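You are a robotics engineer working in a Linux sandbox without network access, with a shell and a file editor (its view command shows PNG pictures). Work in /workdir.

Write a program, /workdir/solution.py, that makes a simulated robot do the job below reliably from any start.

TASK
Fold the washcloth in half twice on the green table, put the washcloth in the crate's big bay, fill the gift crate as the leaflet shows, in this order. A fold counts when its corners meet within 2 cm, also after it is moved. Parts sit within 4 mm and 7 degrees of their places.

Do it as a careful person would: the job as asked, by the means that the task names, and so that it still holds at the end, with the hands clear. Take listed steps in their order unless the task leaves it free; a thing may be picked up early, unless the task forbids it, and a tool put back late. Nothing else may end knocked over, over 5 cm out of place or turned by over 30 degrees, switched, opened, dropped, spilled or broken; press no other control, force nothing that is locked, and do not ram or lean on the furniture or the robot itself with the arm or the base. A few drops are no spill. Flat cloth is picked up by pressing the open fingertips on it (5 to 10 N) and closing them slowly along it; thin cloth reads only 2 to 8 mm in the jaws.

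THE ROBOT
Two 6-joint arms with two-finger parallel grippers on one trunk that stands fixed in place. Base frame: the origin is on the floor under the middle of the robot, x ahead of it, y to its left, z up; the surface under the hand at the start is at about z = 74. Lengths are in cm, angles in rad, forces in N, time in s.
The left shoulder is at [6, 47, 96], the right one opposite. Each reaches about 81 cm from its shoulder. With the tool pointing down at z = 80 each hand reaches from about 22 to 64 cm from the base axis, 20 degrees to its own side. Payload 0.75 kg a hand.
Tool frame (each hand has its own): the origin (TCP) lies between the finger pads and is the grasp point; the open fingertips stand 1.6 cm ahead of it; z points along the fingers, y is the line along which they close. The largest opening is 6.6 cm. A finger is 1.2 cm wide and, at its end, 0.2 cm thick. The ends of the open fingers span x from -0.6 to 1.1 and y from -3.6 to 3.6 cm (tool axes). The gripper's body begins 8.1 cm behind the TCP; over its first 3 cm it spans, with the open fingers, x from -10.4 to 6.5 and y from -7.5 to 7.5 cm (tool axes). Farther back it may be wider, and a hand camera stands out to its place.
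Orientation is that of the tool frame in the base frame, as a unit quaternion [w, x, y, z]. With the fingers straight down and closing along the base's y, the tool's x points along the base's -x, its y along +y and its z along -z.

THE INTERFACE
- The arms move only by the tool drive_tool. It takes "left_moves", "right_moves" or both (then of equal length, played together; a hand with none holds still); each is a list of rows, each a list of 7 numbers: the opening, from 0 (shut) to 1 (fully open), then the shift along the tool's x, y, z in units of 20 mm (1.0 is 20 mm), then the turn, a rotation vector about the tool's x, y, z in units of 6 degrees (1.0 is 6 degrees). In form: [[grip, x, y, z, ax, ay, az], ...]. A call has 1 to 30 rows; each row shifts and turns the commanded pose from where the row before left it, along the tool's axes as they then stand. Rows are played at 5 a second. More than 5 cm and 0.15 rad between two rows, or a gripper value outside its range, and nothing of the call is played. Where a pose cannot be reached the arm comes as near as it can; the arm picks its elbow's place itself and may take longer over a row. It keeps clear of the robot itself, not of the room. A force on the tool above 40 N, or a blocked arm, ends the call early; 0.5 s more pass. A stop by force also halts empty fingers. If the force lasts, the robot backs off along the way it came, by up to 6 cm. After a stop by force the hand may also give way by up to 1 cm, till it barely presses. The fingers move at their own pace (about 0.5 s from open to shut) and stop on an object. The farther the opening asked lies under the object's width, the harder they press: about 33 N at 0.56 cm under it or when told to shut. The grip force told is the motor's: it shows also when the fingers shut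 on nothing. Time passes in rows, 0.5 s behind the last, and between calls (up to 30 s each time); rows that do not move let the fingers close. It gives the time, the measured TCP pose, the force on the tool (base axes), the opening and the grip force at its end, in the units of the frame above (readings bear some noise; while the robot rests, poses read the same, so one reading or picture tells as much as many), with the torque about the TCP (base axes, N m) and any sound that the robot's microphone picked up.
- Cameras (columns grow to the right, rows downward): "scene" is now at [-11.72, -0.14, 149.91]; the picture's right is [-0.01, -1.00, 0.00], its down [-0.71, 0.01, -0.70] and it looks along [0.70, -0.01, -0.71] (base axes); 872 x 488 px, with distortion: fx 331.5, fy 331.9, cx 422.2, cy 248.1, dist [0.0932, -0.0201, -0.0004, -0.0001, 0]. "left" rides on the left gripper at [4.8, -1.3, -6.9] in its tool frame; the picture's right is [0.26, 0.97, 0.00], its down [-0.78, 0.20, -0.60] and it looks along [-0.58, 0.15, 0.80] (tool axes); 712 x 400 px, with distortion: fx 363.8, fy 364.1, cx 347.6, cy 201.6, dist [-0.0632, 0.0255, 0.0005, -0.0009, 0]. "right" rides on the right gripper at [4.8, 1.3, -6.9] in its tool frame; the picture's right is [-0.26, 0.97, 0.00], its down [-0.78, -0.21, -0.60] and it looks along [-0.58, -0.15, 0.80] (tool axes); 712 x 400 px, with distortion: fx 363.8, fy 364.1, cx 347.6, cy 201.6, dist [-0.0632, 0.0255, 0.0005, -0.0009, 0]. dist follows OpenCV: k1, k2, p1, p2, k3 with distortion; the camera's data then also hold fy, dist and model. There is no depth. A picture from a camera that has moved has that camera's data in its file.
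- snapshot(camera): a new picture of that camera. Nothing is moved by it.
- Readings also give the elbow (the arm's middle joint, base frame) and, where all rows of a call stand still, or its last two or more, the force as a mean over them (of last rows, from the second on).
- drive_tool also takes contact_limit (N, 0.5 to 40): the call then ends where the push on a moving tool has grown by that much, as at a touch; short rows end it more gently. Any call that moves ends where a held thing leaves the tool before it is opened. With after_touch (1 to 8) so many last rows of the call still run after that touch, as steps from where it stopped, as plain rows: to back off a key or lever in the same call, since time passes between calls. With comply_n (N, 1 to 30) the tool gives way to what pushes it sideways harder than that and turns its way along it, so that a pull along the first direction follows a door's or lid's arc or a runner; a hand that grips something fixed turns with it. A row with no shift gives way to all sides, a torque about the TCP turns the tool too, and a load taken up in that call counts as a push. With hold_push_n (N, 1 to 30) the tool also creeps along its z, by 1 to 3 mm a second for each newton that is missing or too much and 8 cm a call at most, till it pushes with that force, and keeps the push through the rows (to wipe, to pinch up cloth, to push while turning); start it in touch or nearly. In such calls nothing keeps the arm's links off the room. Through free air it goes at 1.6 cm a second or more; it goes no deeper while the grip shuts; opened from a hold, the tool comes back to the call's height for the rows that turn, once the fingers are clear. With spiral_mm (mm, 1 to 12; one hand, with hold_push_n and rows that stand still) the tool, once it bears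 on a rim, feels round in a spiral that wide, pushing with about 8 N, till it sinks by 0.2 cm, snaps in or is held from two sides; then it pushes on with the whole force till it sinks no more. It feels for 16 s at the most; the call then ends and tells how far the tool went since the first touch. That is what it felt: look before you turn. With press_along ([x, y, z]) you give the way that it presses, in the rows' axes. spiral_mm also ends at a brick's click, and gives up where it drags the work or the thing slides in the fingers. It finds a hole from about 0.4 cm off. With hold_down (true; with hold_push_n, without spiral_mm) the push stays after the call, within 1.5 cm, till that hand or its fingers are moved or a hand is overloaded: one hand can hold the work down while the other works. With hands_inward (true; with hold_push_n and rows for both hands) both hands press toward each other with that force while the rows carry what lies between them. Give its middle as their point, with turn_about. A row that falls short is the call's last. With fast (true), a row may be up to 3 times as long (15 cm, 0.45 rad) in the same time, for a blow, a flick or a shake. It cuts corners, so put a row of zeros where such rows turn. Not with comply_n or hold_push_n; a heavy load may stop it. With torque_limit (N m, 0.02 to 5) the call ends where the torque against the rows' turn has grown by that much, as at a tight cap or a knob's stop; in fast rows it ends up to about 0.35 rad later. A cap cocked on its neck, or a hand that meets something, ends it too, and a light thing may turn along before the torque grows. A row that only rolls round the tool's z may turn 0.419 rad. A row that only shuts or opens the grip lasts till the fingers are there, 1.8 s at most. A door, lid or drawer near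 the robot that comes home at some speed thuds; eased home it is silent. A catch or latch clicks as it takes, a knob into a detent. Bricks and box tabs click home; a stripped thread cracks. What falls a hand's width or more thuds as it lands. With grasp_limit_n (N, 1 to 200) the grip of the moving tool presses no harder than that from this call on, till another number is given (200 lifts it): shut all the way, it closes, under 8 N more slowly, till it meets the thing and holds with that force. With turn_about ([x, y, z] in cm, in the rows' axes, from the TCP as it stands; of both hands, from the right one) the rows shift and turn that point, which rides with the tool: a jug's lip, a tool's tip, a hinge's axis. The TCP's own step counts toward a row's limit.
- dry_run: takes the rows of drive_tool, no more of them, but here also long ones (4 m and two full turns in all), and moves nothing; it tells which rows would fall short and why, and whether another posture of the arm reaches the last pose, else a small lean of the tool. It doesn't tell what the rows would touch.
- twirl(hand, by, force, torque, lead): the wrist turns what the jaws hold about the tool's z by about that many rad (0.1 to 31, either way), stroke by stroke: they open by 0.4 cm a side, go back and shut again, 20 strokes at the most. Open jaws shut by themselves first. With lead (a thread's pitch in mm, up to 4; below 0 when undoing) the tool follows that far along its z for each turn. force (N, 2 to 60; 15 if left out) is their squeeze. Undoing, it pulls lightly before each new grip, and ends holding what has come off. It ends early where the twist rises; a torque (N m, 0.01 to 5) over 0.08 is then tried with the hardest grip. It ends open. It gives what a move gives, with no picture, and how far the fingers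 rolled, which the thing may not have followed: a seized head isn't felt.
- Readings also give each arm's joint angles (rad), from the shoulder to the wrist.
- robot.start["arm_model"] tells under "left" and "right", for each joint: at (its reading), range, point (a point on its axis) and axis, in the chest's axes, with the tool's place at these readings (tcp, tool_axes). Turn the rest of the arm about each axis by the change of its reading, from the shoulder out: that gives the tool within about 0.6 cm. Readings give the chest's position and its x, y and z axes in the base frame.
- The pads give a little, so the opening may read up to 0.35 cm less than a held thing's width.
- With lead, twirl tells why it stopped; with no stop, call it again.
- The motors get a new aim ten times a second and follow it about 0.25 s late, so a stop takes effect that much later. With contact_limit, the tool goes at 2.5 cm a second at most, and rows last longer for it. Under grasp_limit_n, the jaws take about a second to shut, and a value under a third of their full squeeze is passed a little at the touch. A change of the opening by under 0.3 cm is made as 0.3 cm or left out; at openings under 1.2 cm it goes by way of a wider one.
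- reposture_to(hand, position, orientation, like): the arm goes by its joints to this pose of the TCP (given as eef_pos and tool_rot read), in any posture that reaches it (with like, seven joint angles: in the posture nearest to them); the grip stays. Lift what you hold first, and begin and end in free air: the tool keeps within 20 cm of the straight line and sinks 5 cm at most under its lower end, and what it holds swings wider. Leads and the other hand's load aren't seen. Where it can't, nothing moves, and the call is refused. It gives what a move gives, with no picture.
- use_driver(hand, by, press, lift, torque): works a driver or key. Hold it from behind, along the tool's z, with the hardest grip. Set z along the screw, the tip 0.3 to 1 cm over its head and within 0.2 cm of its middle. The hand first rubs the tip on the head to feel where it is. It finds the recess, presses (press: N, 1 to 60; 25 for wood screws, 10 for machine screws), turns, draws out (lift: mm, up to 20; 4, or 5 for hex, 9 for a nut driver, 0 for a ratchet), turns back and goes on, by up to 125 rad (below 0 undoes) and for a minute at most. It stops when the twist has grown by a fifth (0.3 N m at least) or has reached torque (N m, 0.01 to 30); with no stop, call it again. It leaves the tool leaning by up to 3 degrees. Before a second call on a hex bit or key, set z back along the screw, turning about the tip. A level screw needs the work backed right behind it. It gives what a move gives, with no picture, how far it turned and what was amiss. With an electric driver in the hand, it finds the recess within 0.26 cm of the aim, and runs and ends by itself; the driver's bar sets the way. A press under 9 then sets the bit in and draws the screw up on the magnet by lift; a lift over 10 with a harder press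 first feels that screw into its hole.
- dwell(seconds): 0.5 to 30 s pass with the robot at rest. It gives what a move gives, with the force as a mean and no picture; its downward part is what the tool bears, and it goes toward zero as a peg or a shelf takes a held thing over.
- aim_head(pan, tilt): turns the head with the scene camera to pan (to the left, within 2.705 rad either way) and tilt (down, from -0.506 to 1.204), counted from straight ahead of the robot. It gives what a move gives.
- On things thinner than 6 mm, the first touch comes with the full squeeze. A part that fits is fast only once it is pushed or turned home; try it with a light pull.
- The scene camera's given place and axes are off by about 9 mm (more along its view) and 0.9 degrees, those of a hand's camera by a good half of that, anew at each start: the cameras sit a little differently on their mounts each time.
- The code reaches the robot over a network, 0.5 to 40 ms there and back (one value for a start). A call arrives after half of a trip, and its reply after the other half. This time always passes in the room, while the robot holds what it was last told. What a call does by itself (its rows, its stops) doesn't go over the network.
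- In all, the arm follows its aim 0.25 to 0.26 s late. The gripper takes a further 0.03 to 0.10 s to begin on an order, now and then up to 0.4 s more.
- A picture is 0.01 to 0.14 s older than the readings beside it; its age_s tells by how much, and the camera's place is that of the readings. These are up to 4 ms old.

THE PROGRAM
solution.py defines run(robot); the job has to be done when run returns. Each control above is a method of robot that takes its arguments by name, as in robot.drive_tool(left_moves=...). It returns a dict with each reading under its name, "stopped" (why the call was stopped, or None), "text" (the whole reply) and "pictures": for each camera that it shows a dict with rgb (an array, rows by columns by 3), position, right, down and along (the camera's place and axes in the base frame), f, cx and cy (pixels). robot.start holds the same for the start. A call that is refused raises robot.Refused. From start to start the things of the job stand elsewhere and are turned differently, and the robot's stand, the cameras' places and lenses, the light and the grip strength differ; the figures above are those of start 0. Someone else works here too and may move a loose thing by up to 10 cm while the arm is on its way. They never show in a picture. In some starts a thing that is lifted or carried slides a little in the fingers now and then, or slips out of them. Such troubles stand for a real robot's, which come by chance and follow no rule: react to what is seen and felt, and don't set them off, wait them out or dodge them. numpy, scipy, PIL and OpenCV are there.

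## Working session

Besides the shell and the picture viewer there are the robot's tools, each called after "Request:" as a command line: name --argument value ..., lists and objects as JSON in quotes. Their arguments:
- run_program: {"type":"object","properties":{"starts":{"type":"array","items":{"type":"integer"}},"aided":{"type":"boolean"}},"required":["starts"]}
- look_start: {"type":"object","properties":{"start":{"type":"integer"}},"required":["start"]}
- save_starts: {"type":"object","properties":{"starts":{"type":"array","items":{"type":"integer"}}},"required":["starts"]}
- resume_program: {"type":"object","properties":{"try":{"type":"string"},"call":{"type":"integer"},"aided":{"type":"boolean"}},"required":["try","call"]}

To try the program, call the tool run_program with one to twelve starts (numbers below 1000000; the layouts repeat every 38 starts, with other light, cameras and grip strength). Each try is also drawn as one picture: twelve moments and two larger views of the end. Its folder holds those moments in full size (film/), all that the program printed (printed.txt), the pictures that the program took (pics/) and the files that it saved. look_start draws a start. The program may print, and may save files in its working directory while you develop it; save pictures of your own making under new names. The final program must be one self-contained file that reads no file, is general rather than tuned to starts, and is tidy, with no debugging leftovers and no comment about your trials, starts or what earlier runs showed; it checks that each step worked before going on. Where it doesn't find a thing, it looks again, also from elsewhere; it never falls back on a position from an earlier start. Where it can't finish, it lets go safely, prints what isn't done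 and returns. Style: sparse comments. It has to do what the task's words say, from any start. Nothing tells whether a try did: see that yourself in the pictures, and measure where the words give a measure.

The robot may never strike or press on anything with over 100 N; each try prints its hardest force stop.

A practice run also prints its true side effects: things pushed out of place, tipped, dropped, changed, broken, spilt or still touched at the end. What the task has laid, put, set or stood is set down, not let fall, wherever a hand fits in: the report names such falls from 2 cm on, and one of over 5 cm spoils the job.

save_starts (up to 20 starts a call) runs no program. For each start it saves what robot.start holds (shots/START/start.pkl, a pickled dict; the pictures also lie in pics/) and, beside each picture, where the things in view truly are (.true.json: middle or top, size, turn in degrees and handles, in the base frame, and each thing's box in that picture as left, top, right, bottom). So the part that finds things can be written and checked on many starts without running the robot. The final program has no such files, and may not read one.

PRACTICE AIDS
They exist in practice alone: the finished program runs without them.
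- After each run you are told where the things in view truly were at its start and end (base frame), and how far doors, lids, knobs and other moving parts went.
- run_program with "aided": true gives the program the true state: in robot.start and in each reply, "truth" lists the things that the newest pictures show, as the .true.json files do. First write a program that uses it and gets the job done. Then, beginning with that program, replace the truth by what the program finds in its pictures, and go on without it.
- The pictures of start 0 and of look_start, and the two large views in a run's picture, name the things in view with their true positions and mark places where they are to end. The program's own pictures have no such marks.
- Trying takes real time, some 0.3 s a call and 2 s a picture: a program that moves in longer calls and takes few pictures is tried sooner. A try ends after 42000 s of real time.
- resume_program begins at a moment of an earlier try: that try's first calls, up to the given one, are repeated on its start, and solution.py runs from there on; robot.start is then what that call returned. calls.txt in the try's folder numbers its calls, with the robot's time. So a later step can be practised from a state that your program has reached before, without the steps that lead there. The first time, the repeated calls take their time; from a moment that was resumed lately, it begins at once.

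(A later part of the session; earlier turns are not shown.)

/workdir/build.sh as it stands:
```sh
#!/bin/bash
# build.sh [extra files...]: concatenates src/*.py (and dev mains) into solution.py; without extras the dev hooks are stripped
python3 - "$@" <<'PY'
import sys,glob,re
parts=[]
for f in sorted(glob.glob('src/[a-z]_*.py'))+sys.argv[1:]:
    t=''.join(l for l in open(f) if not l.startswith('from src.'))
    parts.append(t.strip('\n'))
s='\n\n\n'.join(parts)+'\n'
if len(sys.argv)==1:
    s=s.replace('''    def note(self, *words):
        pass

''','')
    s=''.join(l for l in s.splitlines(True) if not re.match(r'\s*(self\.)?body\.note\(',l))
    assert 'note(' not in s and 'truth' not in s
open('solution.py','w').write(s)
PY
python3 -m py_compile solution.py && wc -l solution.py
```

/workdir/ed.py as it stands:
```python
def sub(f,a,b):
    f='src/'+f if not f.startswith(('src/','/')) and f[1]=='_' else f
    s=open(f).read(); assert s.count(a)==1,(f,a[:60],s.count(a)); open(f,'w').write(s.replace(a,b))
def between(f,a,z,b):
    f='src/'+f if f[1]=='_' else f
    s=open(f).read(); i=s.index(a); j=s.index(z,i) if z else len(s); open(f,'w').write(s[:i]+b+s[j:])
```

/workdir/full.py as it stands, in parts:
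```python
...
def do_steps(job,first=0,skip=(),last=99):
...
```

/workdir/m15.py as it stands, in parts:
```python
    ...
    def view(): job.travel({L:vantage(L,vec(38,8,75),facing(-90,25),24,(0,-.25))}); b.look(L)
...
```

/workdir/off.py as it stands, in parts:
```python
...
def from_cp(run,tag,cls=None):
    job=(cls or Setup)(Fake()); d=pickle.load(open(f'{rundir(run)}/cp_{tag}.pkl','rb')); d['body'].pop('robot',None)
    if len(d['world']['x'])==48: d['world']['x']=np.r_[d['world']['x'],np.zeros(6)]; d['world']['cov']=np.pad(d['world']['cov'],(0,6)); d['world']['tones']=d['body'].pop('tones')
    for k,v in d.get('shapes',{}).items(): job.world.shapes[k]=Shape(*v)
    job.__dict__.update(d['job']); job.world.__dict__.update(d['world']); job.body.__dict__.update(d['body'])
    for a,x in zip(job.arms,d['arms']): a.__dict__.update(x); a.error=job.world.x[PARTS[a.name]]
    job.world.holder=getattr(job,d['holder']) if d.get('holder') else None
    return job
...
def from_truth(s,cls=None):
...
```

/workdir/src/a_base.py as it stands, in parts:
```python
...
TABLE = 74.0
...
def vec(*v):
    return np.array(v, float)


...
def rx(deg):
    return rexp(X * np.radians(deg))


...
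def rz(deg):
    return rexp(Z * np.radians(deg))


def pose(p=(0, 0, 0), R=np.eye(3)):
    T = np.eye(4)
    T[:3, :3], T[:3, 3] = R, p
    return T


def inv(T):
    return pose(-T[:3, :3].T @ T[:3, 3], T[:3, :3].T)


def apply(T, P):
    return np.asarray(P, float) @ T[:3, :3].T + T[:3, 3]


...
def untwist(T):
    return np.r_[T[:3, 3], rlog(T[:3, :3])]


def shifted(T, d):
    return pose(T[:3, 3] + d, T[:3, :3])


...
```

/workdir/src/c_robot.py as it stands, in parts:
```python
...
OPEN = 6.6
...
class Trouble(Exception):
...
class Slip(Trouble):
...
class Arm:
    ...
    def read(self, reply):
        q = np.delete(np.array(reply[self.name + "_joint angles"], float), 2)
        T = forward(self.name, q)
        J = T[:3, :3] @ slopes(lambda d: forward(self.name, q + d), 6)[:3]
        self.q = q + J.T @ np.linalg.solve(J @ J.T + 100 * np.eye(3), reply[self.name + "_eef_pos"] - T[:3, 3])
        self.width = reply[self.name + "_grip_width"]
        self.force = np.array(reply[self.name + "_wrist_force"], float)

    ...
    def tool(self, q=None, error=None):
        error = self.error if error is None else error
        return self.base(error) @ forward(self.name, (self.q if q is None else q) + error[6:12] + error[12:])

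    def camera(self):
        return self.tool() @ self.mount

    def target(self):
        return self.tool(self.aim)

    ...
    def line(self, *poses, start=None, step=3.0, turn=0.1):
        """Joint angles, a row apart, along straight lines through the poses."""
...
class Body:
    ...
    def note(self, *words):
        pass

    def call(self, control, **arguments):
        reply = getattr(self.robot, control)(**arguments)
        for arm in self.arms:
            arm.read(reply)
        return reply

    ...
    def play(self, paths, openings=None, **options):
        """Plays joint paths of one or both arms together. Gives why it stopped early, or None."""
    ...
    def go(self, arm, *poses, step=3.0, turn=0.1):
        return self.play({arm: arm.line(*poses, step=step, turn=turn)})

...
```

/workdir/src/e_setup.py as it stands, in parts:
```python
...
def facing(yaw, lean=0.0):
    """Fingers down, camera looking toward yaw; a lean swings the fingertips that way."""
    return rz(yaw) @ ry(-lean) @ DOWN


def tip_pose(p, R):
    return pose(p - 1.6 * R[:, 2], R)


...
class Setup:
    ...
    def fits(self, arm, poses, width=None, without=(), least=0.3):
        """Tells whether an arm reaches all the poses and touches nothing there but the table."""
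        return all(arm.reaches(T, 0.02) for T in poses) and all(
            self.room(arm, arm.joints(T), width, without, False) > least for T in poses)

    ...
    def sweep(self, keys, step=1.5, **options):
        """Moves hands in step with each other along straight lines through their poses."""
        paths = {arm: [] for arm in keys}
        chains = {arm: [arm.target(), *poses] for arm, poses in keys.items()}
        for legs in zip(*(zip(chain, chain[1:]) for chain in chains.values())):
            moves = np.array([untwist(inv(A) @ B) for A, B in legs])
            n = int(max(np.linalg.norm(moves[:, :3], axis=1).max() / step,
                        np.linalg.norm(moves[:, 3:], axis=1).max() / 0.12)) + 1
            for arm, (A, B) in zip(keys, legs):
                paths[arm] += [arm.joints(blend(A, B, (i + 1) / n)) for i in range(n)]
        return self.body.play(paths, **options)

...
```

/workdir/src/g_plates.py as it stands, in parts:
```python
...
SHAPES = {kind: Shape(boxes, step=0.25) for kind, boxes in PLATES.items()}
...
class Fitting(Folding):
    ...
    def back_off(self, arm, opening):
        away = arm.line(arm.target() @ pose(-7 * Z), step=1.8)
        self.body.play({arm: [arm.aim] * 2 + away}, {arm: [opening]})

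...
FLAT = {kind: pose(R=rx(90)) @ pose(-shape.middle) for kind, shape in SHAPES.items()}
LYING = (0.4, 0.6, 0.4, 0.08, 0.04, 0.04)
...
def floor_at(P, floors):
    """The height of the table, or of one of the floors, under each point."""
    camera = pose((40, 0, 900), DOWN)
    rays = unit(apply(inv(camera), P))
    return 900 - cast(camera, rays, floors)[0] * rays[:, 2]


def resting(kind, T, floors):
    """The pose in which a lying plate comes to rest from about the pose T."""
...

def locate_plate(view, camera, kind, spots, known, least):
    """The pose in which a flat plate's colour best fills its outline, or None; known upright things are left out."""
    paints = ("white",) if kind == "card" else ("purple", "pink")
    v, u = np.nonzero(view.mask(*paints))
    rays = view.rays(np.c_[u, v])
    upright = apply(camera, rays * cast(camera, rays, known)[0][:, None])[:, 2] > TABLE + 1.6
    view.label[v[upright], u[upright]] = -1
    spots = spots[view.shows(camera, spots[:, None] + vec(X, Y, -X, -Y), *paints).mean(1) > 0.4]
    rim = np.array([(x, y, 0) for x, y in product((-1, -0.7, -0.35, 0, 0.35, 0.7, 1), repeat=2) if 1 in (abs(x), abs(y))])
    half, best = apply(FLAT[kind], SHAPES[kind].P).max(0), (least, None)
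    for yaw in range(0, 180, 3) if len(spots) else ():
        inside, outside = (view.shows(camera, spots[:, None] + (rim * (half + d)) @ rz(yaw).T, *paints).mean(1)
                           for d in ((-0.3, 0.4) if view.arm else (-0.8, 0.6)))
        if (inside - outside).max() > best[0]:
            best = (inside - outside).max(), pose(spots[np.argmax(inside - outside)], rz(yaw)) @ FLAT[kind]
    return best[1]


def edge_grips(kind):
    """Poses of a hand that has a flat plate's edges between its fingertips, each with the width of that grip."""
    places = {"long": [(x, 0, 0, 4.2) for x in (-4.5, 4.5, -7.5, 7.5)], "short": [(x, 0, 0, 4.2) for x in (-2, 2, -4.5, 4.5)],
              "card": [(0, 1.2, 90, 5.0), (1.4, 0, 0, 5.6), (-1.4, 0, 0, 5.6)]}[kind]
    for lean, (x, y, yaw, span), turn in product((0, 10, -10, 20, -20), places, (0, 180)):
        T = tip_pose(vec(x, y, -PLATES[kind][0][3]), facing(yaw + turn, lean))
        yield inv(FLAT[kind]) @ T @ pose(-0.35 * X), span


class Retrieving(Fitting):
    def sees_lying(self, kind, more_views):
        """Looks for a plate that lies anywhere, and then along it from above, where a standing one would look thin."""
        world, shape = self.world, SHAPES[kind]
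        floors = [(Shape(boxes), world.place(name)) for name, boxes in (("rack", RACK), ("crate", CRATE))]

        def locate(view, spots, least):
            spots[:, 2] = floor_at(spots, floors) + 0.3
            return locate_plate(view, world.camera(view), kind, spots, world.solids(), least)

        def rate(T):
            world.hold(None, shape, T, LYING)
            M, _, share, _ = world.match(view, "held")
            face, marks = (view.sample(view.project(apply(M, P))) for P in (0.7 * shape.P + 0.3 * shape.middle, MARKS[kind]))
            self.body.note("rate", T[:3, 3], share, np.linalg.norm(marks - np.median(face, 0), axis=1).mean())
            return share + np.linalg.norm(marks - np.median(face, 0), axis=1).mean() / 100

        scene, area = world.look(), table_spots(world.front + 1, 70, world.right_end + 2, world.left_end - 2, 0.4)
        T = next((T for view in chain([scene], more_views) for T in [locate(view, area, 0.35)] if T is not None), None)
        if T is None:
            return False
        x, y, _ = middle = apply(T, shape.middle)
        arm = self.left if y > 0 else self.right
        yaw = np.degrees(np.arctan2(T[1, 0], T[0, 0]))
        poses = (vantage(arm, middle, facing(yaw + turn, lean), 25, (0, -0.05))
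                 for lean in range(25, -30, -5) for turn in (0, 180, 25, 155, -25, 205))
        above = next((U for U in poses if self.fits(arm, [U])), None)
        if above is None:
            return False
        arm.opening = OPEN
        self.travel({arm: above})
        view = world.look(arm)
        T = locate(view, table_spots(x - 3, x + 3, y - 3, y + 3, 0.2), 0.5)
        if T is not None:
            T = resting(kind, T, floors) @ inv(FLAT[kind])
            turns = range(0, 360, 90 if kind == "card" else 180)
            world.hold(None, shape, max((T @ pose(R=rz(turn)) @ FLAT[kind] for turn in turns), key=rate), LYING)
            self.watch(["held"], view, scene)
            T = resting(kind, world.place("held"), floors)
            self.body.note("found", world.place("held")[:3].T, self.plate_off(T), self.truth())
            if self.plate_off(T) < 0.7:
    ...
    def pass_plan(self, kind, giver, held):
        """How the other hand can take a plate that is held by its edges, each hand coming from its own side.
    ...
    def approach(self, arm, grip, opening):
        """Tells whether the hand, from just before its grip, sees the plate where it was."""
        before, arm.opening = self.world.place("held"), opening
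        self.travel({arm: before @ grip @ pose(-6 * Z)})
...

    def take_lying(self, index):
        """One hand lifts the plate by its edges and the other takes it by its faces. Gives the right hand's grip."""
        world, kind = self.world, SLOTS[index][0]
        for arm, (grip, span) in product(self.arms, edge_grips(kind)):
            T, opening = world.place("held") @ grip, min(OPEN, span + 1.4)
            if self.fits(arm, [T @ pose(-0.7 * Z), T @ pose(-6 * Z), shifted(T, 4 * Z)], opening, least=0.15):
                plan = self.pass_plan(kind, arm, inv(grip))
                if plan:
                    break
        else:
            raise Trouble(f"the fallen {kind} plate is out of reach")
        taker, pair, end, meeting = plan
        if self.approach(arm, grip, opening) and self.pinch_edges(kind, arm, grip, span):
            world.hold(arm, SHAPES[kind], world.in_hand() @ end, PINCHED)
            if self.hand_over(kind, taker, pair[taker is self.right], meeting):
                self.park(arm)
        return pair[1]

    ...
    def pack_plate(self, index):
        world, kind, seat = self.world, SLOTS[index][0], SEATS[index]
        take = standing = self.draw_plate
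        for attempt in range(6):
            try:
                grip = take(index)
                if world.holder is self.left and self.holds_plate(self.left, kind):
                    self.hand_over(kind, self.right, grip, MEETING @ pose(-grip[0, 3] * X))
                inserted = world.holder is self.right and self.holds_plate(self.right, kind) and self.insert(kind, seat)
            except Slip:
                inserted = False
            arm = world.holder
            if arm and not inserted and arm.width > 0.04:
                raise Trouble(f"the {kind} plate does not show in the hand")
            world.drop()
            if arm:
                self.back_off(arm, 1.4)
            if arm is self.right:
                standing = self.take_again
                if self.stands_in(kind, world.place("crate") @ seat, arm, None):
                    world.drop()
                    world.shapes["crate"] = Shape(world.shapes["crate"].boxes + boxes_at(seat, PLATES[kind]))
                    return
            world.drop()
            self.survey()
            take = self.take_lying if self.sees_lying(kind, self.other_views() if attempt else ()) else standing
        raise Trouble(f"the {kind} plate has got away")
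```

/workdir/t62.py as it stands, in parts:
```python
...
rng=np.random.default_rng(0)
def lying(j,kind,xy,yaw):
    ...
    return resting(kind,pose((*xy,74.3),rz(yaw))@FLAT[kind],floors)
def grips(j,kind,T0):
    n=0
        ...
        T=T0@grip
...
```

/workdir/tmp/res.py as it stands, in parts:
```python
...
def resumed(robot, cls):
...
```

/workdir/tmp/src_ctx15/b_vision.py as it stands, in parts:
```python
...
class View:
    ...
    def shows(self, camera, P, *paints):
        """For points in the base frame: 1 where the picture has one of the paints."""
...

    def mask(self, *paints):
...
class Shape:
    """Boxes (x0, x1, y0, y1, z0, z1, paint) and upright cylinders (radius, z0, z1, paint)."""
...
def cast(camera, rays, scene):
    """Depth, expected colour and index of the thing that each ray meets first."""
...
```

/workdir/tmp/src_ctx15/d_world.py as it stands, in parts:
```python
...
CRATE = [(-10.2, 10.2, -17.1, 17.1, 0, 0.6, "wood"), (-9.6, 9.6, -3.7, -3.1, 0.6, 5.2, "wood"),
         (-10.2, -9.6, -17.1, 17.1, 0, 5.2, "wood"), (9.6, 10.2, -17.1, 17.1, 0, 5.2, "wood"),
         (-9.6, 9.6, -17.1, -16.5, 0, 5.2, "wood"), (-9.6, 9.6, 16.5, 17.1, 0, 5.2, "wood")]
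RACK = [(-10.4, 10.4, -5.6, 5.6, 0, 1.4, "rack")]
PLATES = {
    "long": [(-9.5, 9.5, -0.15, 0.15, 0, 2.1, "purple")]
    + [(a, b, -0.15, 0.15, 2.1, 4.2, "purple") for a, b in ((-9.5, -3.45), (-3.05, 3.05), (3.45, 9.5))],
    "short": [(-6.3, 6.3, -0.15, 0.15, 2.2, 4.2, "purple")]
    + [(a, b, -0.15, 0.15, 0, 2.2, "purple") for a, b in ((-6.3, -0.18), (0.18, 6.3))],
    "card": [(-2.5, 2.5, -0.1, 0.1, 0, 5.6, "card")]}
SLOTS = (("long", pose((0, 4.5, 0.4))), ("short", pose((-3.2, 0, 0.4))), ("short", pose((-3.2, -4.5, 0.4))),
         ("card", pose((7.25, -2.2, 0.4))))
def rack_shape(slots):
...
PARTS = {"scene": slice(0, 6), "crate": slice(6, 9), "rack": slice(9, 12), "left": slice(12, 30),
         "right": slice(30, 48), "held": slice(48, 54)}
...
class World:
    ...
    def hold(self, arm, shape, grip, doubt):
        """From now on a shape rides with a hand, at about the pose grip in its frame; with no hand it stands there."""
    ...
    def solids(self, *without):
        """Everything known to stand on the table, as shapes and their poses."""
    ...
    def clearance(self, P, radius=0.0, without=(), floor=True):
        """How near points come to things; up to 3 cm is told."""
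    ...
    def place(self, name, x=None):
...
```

```bash
cd /workdir; cat > tmp/e.py <<'EOF'
from ed import *
sub('e_setup.py','''        chains = {arm: [arm.target(), *poses] for arm, poses in keys.items()}
        for legs in zip(*(zip(chain, chain[1:]) for chain in chains.values())):''','''        for legs in zip(*(zip([arm.target(), *poses], poses) for arm, poses in keys.items())):''')
between('g_plates.py','def locate_plate(','def edge_grips(','''def locate_plate(view, camera, kind, spots, known, slants, least):
    """The pose in which a lying plate's colour best fills its outline, or None; known upright things are left out."""
    paints = ("white",) if kind == "card" else ("purple", "pink")
    v, u = np.nonzero(view.mask(*paints))
    rays = view.rays(np.c_[u, v])
    upright = apply(camera, rays * cast(camera, rays, known)[0][:, None])[:, 2] > TABLE + 1.6
    view.label[v[upright], u[upright]] = -1
    spots = spots[view.shows(camera, spots[:, None] + vec(X, Y, -X, -Y), *paints).mean(1) > 0.4]
    rim = np.array([(x, y, 0) for x, y in product((-1, -0.7, -0.35, 0, 0.35, 0.7, 1), repeat=2) if 1 in (abs(x), abs(y))])
    half, best = apply(FLAT[kind], SHAPES[kind].P).max(0), (least, None)
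    for slant, yaw in product(slants, range(0, 180, 3)) if len(spots) else ():
        R, at = rz(yaw) @ rx(slant), spots * (1, 1, 0) + (TABLE + 1) * Z if slant else spots
        inside, outside = (view.shows(camera, at[:, None] + (rim * (half + d)) @ R.T, *paints).mean(1)
                           for d in ((-0.3, 0.4) if view.arm else (-0.8, 0.6)))
        if (inside - outside).max() > best[0]:
            best = (inside - outside).max(), pose(at[np.argmax(inside - outside)], R) @ FLAT[kind]
    return best[1]


''')
between('g_plates.py','''    def sees_lying(''','''        def rate(T):''','''    def floors(self):
        return [(Shape(boxes), self.world.place(name)) for name, boxes in (("rack", RACK), ("crate", CRATE))]

    def sees_lying(self, kind, more_views):
        """Looks for a plate that lies anywhere, and then along it from above, where a standing one would look thin."""
        world, shape, floors = self.world, SHAPES[kind], self.floors()

        def locate(view, spots, *search):
            spots[:, 2] = floor_at(spots, floors) + 0.3
            return locate_plate(view, world.camera(view), kind, spots, world.solids(), *search)

''')
sub('g_plates.py','''        T = next((T for view in chain([scene], more_views) for T in [locate(view, area, 0.35)] if T is not None), None)''','''        hints = (locate(view, area, [0], 0.45) for view in chain([scene], more_views))
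        T = next((T for T in hints if T is not None), None)''')
sub('g_plates.py','''y + 3, 0.2), 0.5)''','''y + 3, 0.2), (0, 21, -21), 0.55)''')
between('g_plates.py','''    def take_lying(''','''        taker, pair, end, meeting = plan''','''    def lifts(self, kind, T):
        """The hands, grips and widths with which there is room to lift a plate that lies at T."""
        for arm, (grip, span) in product(self.arms, edge_grips(kind)):
            poses = [T @ grip @ pose(-0.7 * Z), T @ grip @ pose(-6 * Z), shifted(T @ grip, 4 * Z)]
            if self.fits(arm, poses, min(OPEN, span + 1.4), least=0.15):
                yield arm, grip, span

    def slides(self, kind):
        """Ways along which the lying plate can slide to where it is easy to lift, the shortest first."""
        world, P, floors = self.world, SHAPES[kind].P, self.floors()
        ways = {heading: [world.place("held")] for heading in range(0, 360, 30)}
        for step, heading in product(range(15), list(ways)):
            if heading in ways:
                T = resting(kind, shifted(ways[heading][-1], rz(heading) @ X), floors)
                before, Q = apply(ways[heading][-1], P), apply(T, P)
                if ((Q - before)[:, 2].max() > 0.9 or Q[:, 0].min() < min(world.front + 3, before[:, 0].min())
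                        or world.clearance(Q + 0.4 * Z) < 0):
                    del ways[heading]
                    continue
                ways[heading].append(T)
                if step > 1 and all(len(list(self.lifts(kind, U))) > 5 for U in ways[heading][-2:]):
                    yield ways[heading]

    def slide_clear(self, kind):
        """Draws the lying plate along under two fingertips."""
        body, top = self.body, PLATES[kind][0][3] * Z
        presses = [inv(FLAT[kind]) @ tip_pose(top, facing(yaw, lean)) for lean in (0, 15, -15, 30, -30, 45, -45)
                   for yaw in (90, -90)]
        for way in self.slides(kind):
            for arm, press in product(self.arms, presses):
                poses = [T @ press for T in way]
                if self.fits(arm, [T @ pose(-d * Z) for T in poses for d in (0.7, 6)], 3, least=0.15):
                    if self.approach(arm, press, 3):
                        body.go(arm, poses[0], step=1.0)
                        body.play({arm: [arm.aim] * 4}, hold_push_n=4)
                        body.play({arm: arm.line(*poses[1:], step=0.4)}, hold_push_n=4)
                        body.note("slid", apply(way[-1], SHAPES[kind].middle), untwist(inv(poses[-1]) @ arm.tool()), arm.force)
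                        self.back_off(arm, 3)
                        arm.lost = True
                    return
        raise Trouble(f"the fallen {kind} plate is out of reach")

    def take_lying(self, index):
        """One hand lifts the plate by its edges and the other takes it by its faces. Gives the right hand's grip."""
        world, kind = self.world, SLOTS[index][0]
        for arm, grip, span in self.lifts(kind, world.place("held")):
            plan = self.pass_plan(kind, arm, inv(grip))
            if plan:
                break
        else:
            return self.slide_clear(kind)
''')
sub('g_plates.py','if self.approach(arm, grip, opening) and self.pinch_edges','if self.approach(arm, grip, min(OPEN, span + 1.4)) and self.pinch_edges')
sub('g_plates.py','for attempt in range(6):\n            try:','for attempt in range(8):\n            try:')
EOF
python3 -c "exec(open('tmp/e.py').read())"; cat > t63.py <<'EOF'
from t62 import *
class Done(Exception): pass
def try_slide(j,kind,T):
    j.world.hold(None,SHAPES[kind],T,LYING); t=time.time(); got=[]
    sl=j.slides
    def slides(k):
        for w in sl(k): got.append(list(w)); yield w
    j.slides=slides; j.approach=lambda arm,press,o:got.append((arm.name,press)) 
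    try: j.slide_clear(kind); r=(got[-1][0],len(got)-1,(got[-2][-1]-T)[:3,3].round(1))
    except Trouble: r=None
    del j.slides
    return r,round(time.time()-t,1)
j=from_cp('091_start53','s3',Job); j.world.shapes['rack']=rack_shape(SLOTS[3:])
print(try_slide(j,'short',lying(j,'short',(24.8,35.7),94)))
for s in range(0,38,2):
    j,t=from_truth(s,Job); w=j.world; w.front=t['green table'][0]['top'][0]-43.5
    for i,(kind,slot) in enumerate(SLOTS):
        w.shapes['rack']=rack_shape(SLOTS[i+1:])
        for side in (-1,1):
            p=apply(w.place('rack')@slot,(rng.normal()*1.5,side*rng.uniform(2.1,3.5),0))
            T=lying(j,kind,p[:2],np.degrees(w.x[PARTS['rack']][2])+rng.normal()*6)
            if not grips(j,kind,T): print(s,kind,side,apply(T,SHAPES[kind].middle),round(np.degrees(np.arccos(abs(T[2,1])))),try_slide(j,kind,T))
EOF
python3 t63.py
```

```text
(None, 0.4)
0 long 1 [45.21 30.06 74.13] 0 (('left', 1, array([ 3., -0.,  0.])), 0.5)
2 short -1 [38.41 38.28 74.13] 0 (('left', 1, array([-1.5,  2.6,  0. ])), 0.3)
6 short -1 [32.59 30.32 74.13] 0 (('left', 1, array([-1.5,  2.6,  0. ])), 0.3)
10 short -1 [33.76 37.33 74.13] 0 (('left', 1, array([-1.5,  2.6,  0. ])), 0.4)
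12 long -1 [42.8  41.21 75.55] 0 (('left', 1, array([ 2.6, -1.5,  0. ])), 0.3)
14 long 1 [41.57 36.92 74.13] 0 (('left', 1, array([ 3., -0.,  0.])), 0.4)
16 long -1 [44.18 33.19 75.55] 0 (('left', 1, array([3., 0., 0.])), 0.4)
20 long 1 [46.23 35.28 74.13] 0 (('left', 1, array([ 3., -0.,  0.])), 0.5)
22 long 1 [39.43 26.08 74.13] 0 (('left', 1, array([ 3., -0.,  0.])), 0.5)
22 short -1 [25.72 34.67 74.86] 22 (None, 0.4)
30 short -1 [26.99 36.14 74.86] 21 (None, 0.3)
34 long 1 [52.76 33.5  74.13] 0 (('left', 1, array([ 3., -0.,  0.])), 0.5)
34 short -1 [37.44 35.51 74.13] 0 (('left', 1, array([-2.6,  1.5,  0. ])), 0.4)
```

```bash
cd /workdir; cat > t64.py <<'EOF'
from t62 import *
j=from_cp('091_start53','s3',Job); w=j.world; w.shapes['rack']=rack_shape(SLOTS[3:]); P=SHAPES['short'].P
for h in (0,270,300,330):
    T=lying(j,'short',(24.8,35.7),94); out=[]
    for k in range(9):
        U=resting('short',shifted(T,rz(h)@X),j.floors()); b,Q=apply(T,P),apply(U,P); T=U
        out.append(f"[{(Q-b)[:,2].max():.2f} {Q[:,0].min():.1f} {w.clearance(Q+.4*Z):.1f} {len(list(j.lifts('short',U)))}]")
    print(h,*out)
EOF
python3 t64.py
```

```text
0 [0.67 23.5 0.3 0] [1.44 24.3 0.4 38] [0.05 25.3 0.4 40] [0.00 26.3 0.4 40] [0.00 27.3 0.4 40] [0.00 28.3 0.4 40] [0.00 29.3 0.4 40] [0.00 30.3 0.4 37] [0.00 31.3 0.4 37]
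270 [0.05 22.4 0.3 0] [0.03 22.4 0.3 0] [0.02 22.4 0.3 0] [0.09 22.3 -0.4 0] [1.46 22.4 0.3 0] [0.04 22.3 -0.3 0] [0.02 22.3 -0.2 0] [-0.00 22.3 -0.2 0] [-0.00 22.3 -0.1 0]
300 [0.28 22.9 0.3 0] [0.34 23.5 0.3 0] [0.36 24.1 0.2 0] [1.45 24.3 0.4 26] [0.08 24.8 0.4 25] [0.00 25.3 -0.0 40] [0.00 25.8 -0.1 40] [0.00 26.3 0.3 40] [0.00 26.8 0.4 40]
330 [0.52 23.3 0.3 0] [1.47 24.0 0.4 36] [0.04 24.9 0.3 40] [0.00 25.7 -0.0 40] [0.00 26.6 -0.1 40] [0.00 27.5 0.0 40] [0.00 28.3 -0.1 40] [0.00 29.2 -0.0 40] [0.00 30.1 0.4 25]
```

```bash
cd /workdir; cat > tmp/e.py <<'EOF'
from ed import *
sub('g_plates.py','''                if ((Q - before)[:, 2].max() > 0.9 or Q[:, 0].min() < min(world.front + 3, before[:, 0].min())
                        or world.clearance(Q + 0.4 * Z) < 0):''','''                climbs = Q[:, 2].max() > before[:, 2].max() + 0.9
                overhangs = Q[:, 0].min() < min(world.front + 3, before[:, 0].min())
                if climbs or overhangs or world.clearance(Q + 0.4 * Z) < 0:''')
EOF
python3 -c "exec(open('tmp/e.py').read())"; python3 t63.py | grep -v "74.13\|75.55"; cat > m42.py <<'EOF'
@guarded
def run(robot):
    job=resumed(robot,Job); Setup.fresh=False; robot.n=148
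    job.body.call('dwell',seconds=0.5)
    for a in job.arms: a.aim=a.q; a.lost=True
    job.left.opening=0
    job.world.shapes['rack']=rack_shape(SLOTS[3:])
    dp=job.draw_plate; first=[1]
    def draw(i):
        if first: first.pop(); job.back_off(job.left,1.4); raise Slip('x')
        return dp(i)
    job.draw_plate=draw
    do_steps(job,first=4,skip=range(5,11))
EOF
./res.sh 091_start53 s3; ./build.sh spy.py tmp/res.py kit.py full.py m42.py; sed -n 146,150p runs/091_start53/calls.txt
```

```text
(('left', 1, array([ 2.9, -0. ,  1.5])), 0.4)
22 short -1 [25.72 34.67 74.86] 22 (('left', 1, array([ 3.1, -0. , -0.1])), 0.4)
30 short -1 [26.99 36.14 74.86] 21 (('left', 1, array([ 3.1, -0. , -0.1])), 0.4)
resume runs/091_start53 call 141
2430 solution.py
146 219.2 s drive_tool
147 221.0 s drive_tool
148 222.5 s drive_tool
149 224.3 s drive_tool
150 225.0 s reposture_to
```

Request:
resume_program --try "091_start53" --call 148 --aided true

```text
start 53: the program ran to its end; ended at 379 s after 105 calls; force stops 0; side effects: none; picture: runs/093_start53/film.png
truly, at the start (base frame, cm): washcloth middle [41.7, 5.4, 74.4], its own corners [[26.9, 20.2, 74.3], [26.7, -9.2, 74.3], [56.0, -9.1, 74.4], [56.7, 19.8, 74.3]], 99% lying open; green table top [65.5, -3.0, 74.0], turned -90.0 degrees; crate's big bay top [38.3, -23.3, 74.6], turned -90.0 degrees; long divider middle [36.5, 33.0, 76.5], turned -87.0 degrees; short divider middle [31.8, 36.0, 76.5], turned -87.0 degrees; short divider middle [27.3, 35.7, 76.5], turned -87.0 degrees; gift card middle [30.2, 25.5, 77.2], turned -87.0 degrees; bath oil bottle middle [70.1, -33.4, 78.9], turned 177.0 degrees; bath foam bottle middle [64.5, -51.7, 78.9], turned -120.0 degrees; bath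 salt jar middle [55.1, -22.5, 77.7], turned 51.0 degrees; body scrub jar middle [56.5, -43.9, 77.7], turned -79.0 degrees; body butter jar middle [66.1, -19.9, 77.2], turned 173.0 degrees; clay mask jar middle [73.6, -43.0, 77.2], turned 152.0 degrees; gift crate middle [38.0, -30.0, 76.6], turned -90.0 degrees; divider rack middle [32.0, 32.8, 74.7], turned -87.0 degrees
truly, at the end (base frame, cm): washcloth middle [40.7, -20.5, 76.0], its own corners [[47.0, -13.6, 76.6], [47.4, -15.4, 77.6], [47.5, -14.1, 78.1], [47.4, -13.6, 77.9]], 24% lying open; green table top [65.5, -3.0, 74.0], turned -90.0 degrees; crate's big bay top [38.7, -23.0, 74.6], turned -91.0 degrees; long divider middle [38.3, -39.7, 76.7], turned 179.0 degrees; short divider middle [41.5, -39.8, 76.7], turned -91.0 degrees; short divider middle [35.1, -39.6, 76.7], turned -91.0 degrees; gift card middle [28.3, -23.5, 78.0], turned -91.0 degrees; bath oil bottle middle [70.1, -33.4, 78.9], turned 177.0 degrees; bath foam bottle middle [64.5, -51.7, 78.9], turned -120.0 degrees; bath salt jar middle [55.1, -22.5, 77.7], turned 51.0 degrees; body scrub jar middle [56.5, -43.9, 77.7], turned -79.0 degrees; body butter jar middle [66.1, -19.9, 77.2], turned 173.0 degrees; clay mask jar middle [73.6, -43.0, 77.2], turned 152.0 degrees; divider rack middle [31.5, 32.8, 74.7], turned -85.0 degrees; gift crate middle [38.3, -29.7, 76.6], turned -91.0 degrees
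```

```bash
cd /workdir; grep -vE " (jar|fit|observe) " runs/093_start53/log.txt | cut -c1-260
```

```text
157 rate [23.19 35.3  74.04] 0.89 6.21
157 rate [27.01 35.5  75.78] 0.95 86.84
157 found [[ 0.06 -1.    0.  ] [-0.41 -0.02  0.91] [-0.91 -0.06 -0.41] [27.15 35.7  75.96]] 0.22 (true [-13.5  65.7   1. ] est [-13.19  65.67   1.1 ] yaw -86.00 -86.30 tilt 114 114.10 crate [ 38.3 -30. ])
163 slid [28.23 35.58 75.55] [ 0.41 -0.22  0.19 -0.    0.01  0.  ] [-6.4  0.3 11.6]
170 rate [25.   34.89 75.55] 0.84 9.18
170 rate [29.2  35.11 75.55] 0.92 129.06
170 found [[ 0.06 -1.    0.  ] [ 0.    0.    1.  ] [-1.   -0.06  0.  ] [29.07 35.49 75.6 ]] 0.07 (true [-11.4  65.5   1.5] est [-11.45  65.52   1.61] yaw -87.00 -86.50 tilt 90 89.80 crate [ 38.3 -30. ])
180 edges [-0.01 -0.08  0.1  -0.   -0.    0.  ] 4.10
182 edges lifted 4.10 (true [-11.6  65.4   5.6] est [-11.35  65.56   1.57] yaw -89.00 -86.40 tilt 90 90.00 crate [ 38.3 -30. ])
185 wide 1 0.72 1.56 (0.72 0.45)
185 wide 1 0.74 0.75 (0.72 0.46)
189 straddle None [-0.22 -0.23  0.11  0.    0.   -0.01]
192 clamp right [ 0.09  0.05 -0.06 -0.   -0.    0.01] 0.17 (true [-2.3 30.1 12.6] est [-2.26 30.3  12.54] yaw -17.00 -16.30 tilt 30 30.40 crate [ 38.3 -30. ])
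197 wide 0.30 0.69 4.96 (0.70 2.94)
197 hover (true [ -3.  -10.3  10.6] est [ -2.89 -10.23  10.56] yaw -90.00 -90.00 tilt 8 8.10 crate [ 38.3 -30. ])
205 entry None [ 0.01 -0.06  0.1  -0.    0.    0.  ] [-3.5  0.1  0.3]
206 STOPPED drive_tool stopped in row 7 (right hand): the force on the tool changed by as much as was asked; the commanded pose now lies on the row's line, as far along as the tool got
206 entered None [-0.85 -0.18 -1.69  0.01 -0.01 -0.01] [-0.8 -0.1  3.8] (true [ -3.1 -10.1   4.7] est [ -3.08 -10.09   4.52] yaw -90.00 -89.60 tilt 3 0.80 crate [ 38.3 -30.1])
208 wide 0.30 0.65 7.14 (0.73 5.25)
208 wide 1 0.65 7.14 (0.72 5.11)
208 seat True 2.01
213 wide 0.30 0.71 5.03 (0.71 0.37)
213 hover (true [ -3.3 -10.3  10.5] est [ -3.2  -10.31  10.42] yaw -90.00 -90.00 tilt 11 9.30 crate [ 38.3 -30.1])
216 entry None [ 0.03 -0.    0.07  0.    0.01 -0.  ] [ 0.  -0.3  1.6]
217 entered None [-0.13 -0.06 -0.17  0.    0.    0.  ] [ 0.1 -1.5  9.7] (true [ -3.3 -10.    2.9] est [ -3.18 -10.05   2.81] yaw -90.00 -90.20 tilt 2 0.20 crate [ 38.3 -30.1])
219 wide 0.30 0.59 1.28 (0.59 0.17)
219 wide 1 0.59 1.28 (0.59 0.11)
219 wide 1 0.00 0.00 (0.00 0.00)
219 wide 3 0.00 0.00 (0.00 0.00)
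219 seat True 0.15
221 stands True 0.04 (true [ -3.3 -10.    2.7] est [ -3.23 -10.12   2.73] yaw -90.00 -90.10 tilt 0 0.00 crate [ 38.3 -30.1])
221 DONE the second short divider 331.10
221 CHECKPOINT s4 call 221
223 wide 0.30 0.36 2.50 (0.70 1.85)
225 straddle None [ 0.3  -0.12  0.07  0.   -0.    0.01]
227 left grip 1.00 -2.20 [-0.06  0.05  0.02  0.    0.   -0.01] 0.07
228 drawn 0.07 (true [-8.4 55.6  8.1] est [-8.36 55.37  8.1 ] yaw -85.00 -85.30 tilt 1 0.50 crate [ 38.3 -30.1])
234 straddle None [ 0.01  0.08  0.02  0.    0.01 -0.01]
237 clamp right [ 0.02 -0.04  0.11 -0.    0.    0.  ] 0.07 (true [-4.1 31.9  8.4] est [-4.03 31.84  8.33] yaw -90.00 -89.60 tilt 0 0.20 crate [ 38.3 -30.1])
240 gauged (true [-4.3 32.1  8.7] est [-4.3  31.87  8.58] yaw -90.00 -89.60 tilt 40 40.30 crate [ 38.3 -30.1])
243 hover (true [-10.5   6.6  10.4] est [-10.46   6.34  10.29] yaw -91.00 -90.70 tilt 12 12.20 crate [ 38.3 -30.1])
249 entry None [-0.11 -0.08 -0.07  0.    0.    0.  ] [-1.1 -1.   2.8]
250 entered None [-0.41 -0.25 -0.22  0.01 -0.01 -0.  ] [0.3 1.4 2.8] (true [-10.39   6.02   4.9 ] est [-10.05   6.36   4.8 ] yaw -90.00 -90.20 tilt 1 0.70 crate [ 38.58 -29.7 ])
252 stands True 0.18 (true [-10.39   6.02   4.  ] est [-10.21   6.13   4.06] yaw -91.00 -90.20 tilt 0 0.70 crate [ 38.58 -29.7 ])
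252 DONE the gift card 374.80
252 CHECKPOINT s11 call 252
253 DONE clearing the hands 378.50
253 CHECKPOINT s12 call 253
```

```bash
cd /workdir; sed -n 1,118p src/f_cloth.py; sed -n 176,365p src/f_cloth.py
```

```text
from src.e_setup import *


# The washcloth

SHEET = 29.6
SKEW = 28
DRAPE = ((19, 15.8, 12), (18, 14.8, 15), (9.6, 11.8, 50), (4.3, 6, 55), (0, 1.2, 30))
STRIP = np.array([(x, y, z) for y in np.linspace(-15.4, 15.4, 22) for x in np.linspace(-2, 21, 17)
                  for z in ((0.5,) if x < 14 else (1.2, 5))])


def sharp_corner(P, corner, inward):
    """Where the two edges that leave a corner of an outline meet."""
    lines = []
    for turn in (45, -45):
        d = rz(turn)[:2, :2] @ inward
        n = vec(-d[1], d[0])
        along, off, fit = (P - corner) @ d, (P - corner) @ n, vec(0, 0)
        for within in (1.5, 0.6, 0.25):
            m = (along > 1) & (along < 6) & (np.abs(off - np.polyval(fit, along)) < np.minimum(within, 0.8 * along))
            if m.sum() < 15 or np.ptp(along[m]) < 1.5:
                return corner
            fit = np.polyfit(along[m], off[m], 1)
        lines.append((n - fit[0] * d, fit[1]))
    return corner + np.linalg.solve([line[0] for line in lines], [line[1] for line in lines])


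def squared(P):
    """The frame of the smallest rectangle round an outline, its x most nearly ahead, and the outline in it."""
    middle, _, _, yaw = rectangle(P)
    T = pose((*middle, TABLE), rexp(Z * ((yaw + np.pi / 4) % (np.pi / 2) - np.pi / 4)))
    return T, apply(inv(T), P)


def ends(Q, row, within=1.2):
    """The right and the left end of an outline along one of its rows; NaN where it does not show."""
    y = Q[np.abs(Q[:, 0] - row) < within, 1]
    return [np.median(y[m]) if m.sum() > 3 else np.nan for m in (y < y.min(initial=99) + 0.8, y > y.max(initial=-99) - 0.8)]


def far_edge(Q, y):
    return Q[np.abs(Q[:, 1] - y) < 1, 0].max()


def edge_pose(T, row, y, height, roll, lean):
    """Fingertips at a place of the frame T, closing along its y; a roll swings them that way."""
    return T @ tip_pose(vec(row, y, height), rx(roll) @ facing(0, lean))


def edge_pinch(T, row, edge, lean, opening, bunch, heights, rolls):
    """Poses for a pinch in which one finger pins the cloth while the other pushes its edge up against it."""
    return [edge_pose(T, row, edge - 0.55 + (opening + k * (opening - bunch)) / 2, np.interp(k, (0, 1), heights),
                      np.interp(k, (0, 1), rolls), lean) for k in np.linspace(0, 1, 11)]


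def crease_pinch(T, row, edge, lean):
    """The roll keeps the outer finger on the table, where it scoops up the lowest layer too."""
    return edge_pinch(T, row, edge, lean, 6.5, 1.6, (0.6, 0.4), (12, 28))


def fold_way(T, row, right, middle, lean):
    """Poses that carry the strip's right end from above its middle most of the way over to the left end."""
    stop = 2 * middle - right - 7.2
    return [edge_pose(T, row + 0.2, y, height, roll, lean) for y, height, roll in
            ((middle - 6, 9, 10), (middle - 1, 8.5, 18), (stop - 2, 6.8, 26), (stop, 4.6, 30))]


def followed(before, after):
    """How the left end of an outline has moved."""
    after = after[after[:, 1] > after[:, 1].max() - 9]
    M, tree = pose(Y * (after[:, 1].max() - before[:, 1].max())), cKDTree(before)
    for _ in range(40):
        gap, nearest = tree.query(apply(inv(M), after))
        near = gap <= np.percentile(gap, 90)
        P, Q = before[nearest[near]], after[near]
        C = (P - P.mean(0)).T @ (Q - Q.mean(0))
        R = rexp(Z * np.arctan2(C[0, 1] - C[1, 0], C[0, 0] + C[1, 1]))
        M = pose(Q.mean(0) - R @ P.mean(0), R)
    return M


def off_middle(Q, tips):
    """How far the line midway between an outline's near and far edge lies beyond each fingertip."""
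    rows = [(y, Q[np.abs(Q[:, 1] - y) < 0.5, 0]) for y in np.arange(-11.0, 12)]
    middles = [(y, (np.median(x[x < -4]) + np.median(x[x > 4])) / 2) for y, x in rows if (x < -4).any() and (x > 4).any()]
    if len(middles) < 6:
        return np.zeros(len(tips))
    slope, offset = theilslopes(*np.array(middles).T[::-1], method="joint")[:2]
    return offset + slope * tips[:, 1] - tips[:, 0]


def drape_way(arm, T, half, lean):
    """Poses that lay the hanging cloth down toward the robot; a flat descent keeps its edges from tucking in."""
    return [T @ tip_pose(vec(x, arm.side * half, height), ry(-tilt) @ facing(-90 * arm.side, lean))
            for x, height, tilt in DRAPE]


class Cramped(Trouble):
    pass


class Folding(Setup):
    def outline(self, height, bare=False):
        """The cloth's outline in the scene camera's picture; with bare, only where the table shows beside it."""
        view = self.world.look()
        mask = cv2.morphologyEx(view.mask("cloth").astype(np.uint8), cv2.MORPH_OPEN, np.ones((3, 3)))
        if mask.sum() < 300:
            return np.zeros((0, 3))
        warm = view.img[..., 0] + view.img[..., 1] - 2 * view.img[..., 2]
        level = (np.median(warm[mask > 0]) + np.median(warm[view.mask("table")])) / 2
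        warm = np.where(cv2.dilate(mask, np.ones((5, 5))) > 0, warm, 0)
        warm = np.where(cv2.morphologyEx(mask, cv2.MORPH_CLOSE, np.ones((7, 7))) > 0, np.maximum(warm, level + 20), warm)
        uv = (blobs(cv2.resize(warm.astype(np.float32), None, fx=3, fy=3) > level, 0)[0] - 1) / 3
        if bare:
            uv = uv[view.sample(uv, cv2.blur(view.mask("table").astype(np.float32), (7, 7))) > 0.2]
        return on_plane(view, self.world.camera(view), uv, TABLE + height)

                if self.fits(arm, [*way, shifted(way[-1], 6.8 * T[:3, 1] - 2 * Z)], 1) and self.fits(
                        arm, crease_pinch(U, row, middle + 2, max(lean, 12))[::10], 6.5):
                    return pinch, lean, U
        return None

    def drape_plan(self, T, corners, room):
        """For both hands: poses that pinch the cloth on its middle line, and those that lay it down."""
        pinches = {}
        for arm, (near, far) in ((self.left, corners[[0, 3]]), (self.right, corners[[1, 2]])):
            pinches[arm] = []
            for least, inset, lean in product((0.5, 0.1), (3.6, 4.1, 5.45), (9, 13, 5, 17, 21, 25, 29)):
                p = vec(*(near + far) / 2 - arm.side * vec(0.25, inset) + (0.1, 0), 0.25 + 0.45 * np.sin(np.radians(lean - 5)))
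                pinch = [T @ tip_pose(p, facing(-90 * arm.side - SKEW * max(0, 1 - k / 9), lean)) @ pose(-0.45 * X)
                         for k in range(11)]
                if self.fits(arm, [pinch[0], pinch[-1]], 5, least=least) and arm.reaches(shifted(pinch[-1], 10 * Z)):
                    pinches[arm].append((pinch, SHEET / 2 - inset - 0.5, lean))
        for strip in self.strip_places(room) if all(pinches.values()) else ():
            plan = {}
            for arm in self.arms:
                for pinch, half, lean in pinches[arm][:14]:
                    way = drape_way(arm, strip, half, lean)
                    if self.fits(arm, way, 1):
                        plan[arm] = pinch, [shifted(pinch[-1], 10 * Z), *way]
                        break
            if len(plan) == 2:
                return plan
        raise Cramped("there is no room to fold the washcloth")

    def fold_first(self, outline, room, picky):
        """Lifts the cloth by its middle line, so that the halves hang together, and lays it down.
        The fingers start askew: that shifts the halves by what the outer one loses in the second fold."""
        T, Q = squared(outline)
        Q = Q[:, :2]
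        corners = np.array([sharp_corner(Q, Q[np.argmax(Q @ d)], -unit(vec(*d)))
                            for d in ((-1, 1), (-1, -1), (1, -1), (1, 1))])
        plan = self.drape_plan(T, corners, room)
        pinches = {arm: plan[arm][0] for arm in plan}
        if self.pinch(pinches, outline, 5.0, 0, 9, 0.15):
            self.drape(T, plan, picky)
        else:
            self.spread(pinches)

    def drape(self, T, plan, picky):
        pinches = {arm: plan[arm][0] for arm in plan}
        if not self.held_evenly(T, pinches) and picky:
            return self.spread(pinches)
        if not self.sweep({arm: plan[arm][1][:2] for arm in plan}, 2.0):
            self.sweep({arm: plan[arm][1][2:] for arm in plan})
        self.body.play({arm: [arm.aim] * 3 + arm.line(shifted(arm.target(), 4 * Z), step=1.5) for arm in plan},
                       {arm: [1, 1.8] for arm in plan})

    def held_evenly(self, T, pinches):
        """Tells whether both halves are equally long. The hands lean out of the way, so that the far edge shows."""
        keys = {}
        for arm, pinch in pinches.items():
            poses = [shifted(pinch[-1] @ pose(1.6 * Z, ry(-lean)) @ pose(-1.6 * Z), 3.7 * Z) for lean in (22, 15, 8, 0)]
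            keys[arm] = [next((U for U in poses if self.fits(arm, [U], 1)), poses[-1])]
        self.sweep(keys)
        tips = apply(inv(T), [apply(arm.tool(), 1.6 * Z) for arm in pinches])
        off = off_middle(apply(inv(T), self.outline(0.3, bare=True)), tips)
        self.body.note("off middle", off, tips)
        return np.abs(off).max() < 1.15

    def spread(self, pinches):
        """Undoes a pinch: the fingers open while they press, which pushes the cloth flat again."""
        shut = {arm: pinch[-1:] for arm, pinch in pinches.items()}
        if any(arm.opening == 0 for arm in pinches) and not self.sweep(shut, 0.8):
            self.body.play({arm: [arm.aim] * 13 for arm in pinches},
                           {arm: [0, *np.linspace(0.6, OPEN, 11)] for arm in pinches}, hold_push_n=4)
        self.sweep({arm: [shifted(T[0], 5 * Z)] for arm, T in shut.items()}, 1.2)
        for arm in pinches:
            self.body.anchor(arm)

    def fold_second(self, outline):
        """Carries the strip's right end over until the crease lies on the strip's middle."""
        arm = self.right
        T, Q = squared(outline)
        row = Q[:, 0].max() - 6.7
        right, middle = ends(Q, row)[0], np.mean(ends(Q, row + 4))
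        plan = self.second_plan(T, row, right, middle)
        if plan is None:
            raise Cramped("there is no room for the second fold")
        pinch, lean, drawn = plan
        if self.pinch({arm: pinch}, outline, 5.4, 0.9, 7, 0.53) and not self.sweep(
                {arm: fold_way(drawn, row, right, middle, lean)[:1]}):
            T = T @ followed(Q, apply(inv(T), self.outline(outline[0, 2] - TABLE, bare=True)))
            across = np.clip(far_edge(Q, Q[:, 1].max() - 2) - far_edge(Q, right + 3.4), -1.5, 1.5)
            self.body.note("drawn", untwist(inv(drawn) @ T), row, right, middle, across)
            if not self.sweep({arm: fold_way(T, row + across, right, middle, lean)[1:]}):
                self.lay_over(T, row, middle)
        self.release(arm, 5.0, 1)

    def lay_over(self, T, row, middle):
        """A high pull rolls the crease on; a low one rolls it only to a known place, and then drags the cloth.
        From that place a last, short high pull brings the ends together."""
        arm = self.right

        def pull(*steps):
            for roll in (0, 4, 8):
                U = arm.target() @ pose(1.6 * Z, rx(-roll)) @ pose(-1.6 * Z)
                keys = [shifted(U, T[:3, :3] @ (0, y, z)) for y, z in steps]
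                if self.fits(arm, [keys[-1] @ pose(2.2 * Y)], 1, least=0):
                    return not self.sweep({arm: keys}, 0.6)
            return False

        def measure():
            Q = apply(inv(T), self.outline(1.2, bare=True))
            return ends(Q[Q[:, 1] < middle + 4], row - 1, 4)[0] - middle, ends(Q, row - 3, 2.5)[1]

        crease, first = measure()
        self.body.note("crease high", crease, first)
        for _ in range(5):
            if not crease < -0.5 or not pull((min(-crease, 1.0), 0)):
                break
            crease = measure()[0]
            self.body.note("crease high", crease)
        pull((0.4, -2))
        if crease < 0.1:
            for _ in range(5):
                if not pull((0.8, 0)) or not measure()[1] - first < 0.2:
                    break
            pull((0.1, 2), (0.4, 0))

    def release(self, arm, opening, side):
        """Opens while the finger that lies on the cloth stays where it is, and draws back."""
        T, widths = arm.target(), np.linspace(min(arm.width, opening), opening, 5)
        path = [arm.joints(T @ pose(Y * side * (width - widths[0]) / 2)) for width in widths[1:]]
        path += arm.line(arm.tool(path[-1]) @ pose(-7 * Z), start=path[-1])
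        self.body.play({arm: path}, {arm: widths[1:]})

    def stow(self, outline):
        """Takes the folded cloth by its last crease and draws it over the crate's rim into the big bay,
        just so far that its loose edges slide down the walls, which square them."""
        arm, world = self.right, self.world
        T, Q = squared(outline)

        def way(x=1.3, end=6.0):
            return [edge_pose(world.place("crate"), x, y, height, roll, 5) for y, height, roll in
                    ((22, 7.3, 10), (14.1, 7.3, 5), (11, 5.6, 5), (8.5, 4.3, 5), (end, 1.9, 8), (6.0, 1.9, 8))]

        for lean in (5, 12, 19, 26):
            pinch = crease_pinch(T, 0, ends(Q, 0)[0], lean)
            if self.fits(arm, [pinch[0], pinch[-1], shifted(pinch[-1], 3.5 * Z)], 6.5) and self.fits(arm, way(), 1.5):
                break
        else:
            raise Trouble("the folded washcloth is out of reach")
        if self.pinch({arm: pinch}, outline, 6.5, 1.6, 7, 0.7) and not self.sweep({arm: way()[:1]}):
            world.track(world.look(), "crate")
            Q = apply(inv(world.place("crate")), self.outline(1.3))
            corner = max(Q[Q[:, 1] > 26], key=lambda p: p[0] + p[1], default=(8.6, 28.5, 0))
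            x = np.clip(10.6 - corner[0], 1.2, 2.7)
            if not self.sweep({arm: way(x)[1:3]}):
                trailing = ends(apply(inv(world.place("crate")), self.outline(5.2)), 7, 3)[1]
                self.body.note("trailing", corner, trailing)
                self.sweep({arm: way(x, np.clip(24.6 - np.nan_to_num(trailing), 3.0, 6.0))[3:]}, 1.0)
        self.release(arm, 6.4, -1)
        arm.opening = OPEN

    def pack_cloth(self):
        """Does to the cloth whatever its shape shows to be next."""
        folds = nudges = 0
        for attempt in range(12):
            self.survey()
            for pan in PANS:
                self.gaze(pan)
                outline = self.outline((0.3, 0.8, 1.3)[folds])
                if len(outline):
                    break
            else:
                raise Trouble("the washcloth was not found")
            T, Q = squared(outline)
            size = np.ptp(Q[:, :2], axis=0)
            self.body.note("cloth", T[:2, 3], size)
            if folds == 2 and (np.abs(apply(inv(self.world.place("crate")), T[:3, 3])[:2] - (0, 6.7)) < 4).all():
                return
            halved = size < 0.65 * SHEET
            folds = int(halved.sum())
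            if (size < np.where(halved, 0.42, 0.85) * SHEET).any() or (halved[1] and not halved[0]):
                raise Trouble("the washcloth lies crumpled")
            try:
                if folds:
                    (self.fold_second, self.stow)[folds - 1](outline)
                else:
                    self.fold_first(outline, -0.5 if nudges else 0.5, picky=attempt < 3 + nudges)
            except Cramped:
                if nudges == 2:
                    raise
                nudges += 1
                self.make_room()
        raise Trouble("the washcloth could not be picked up")
```

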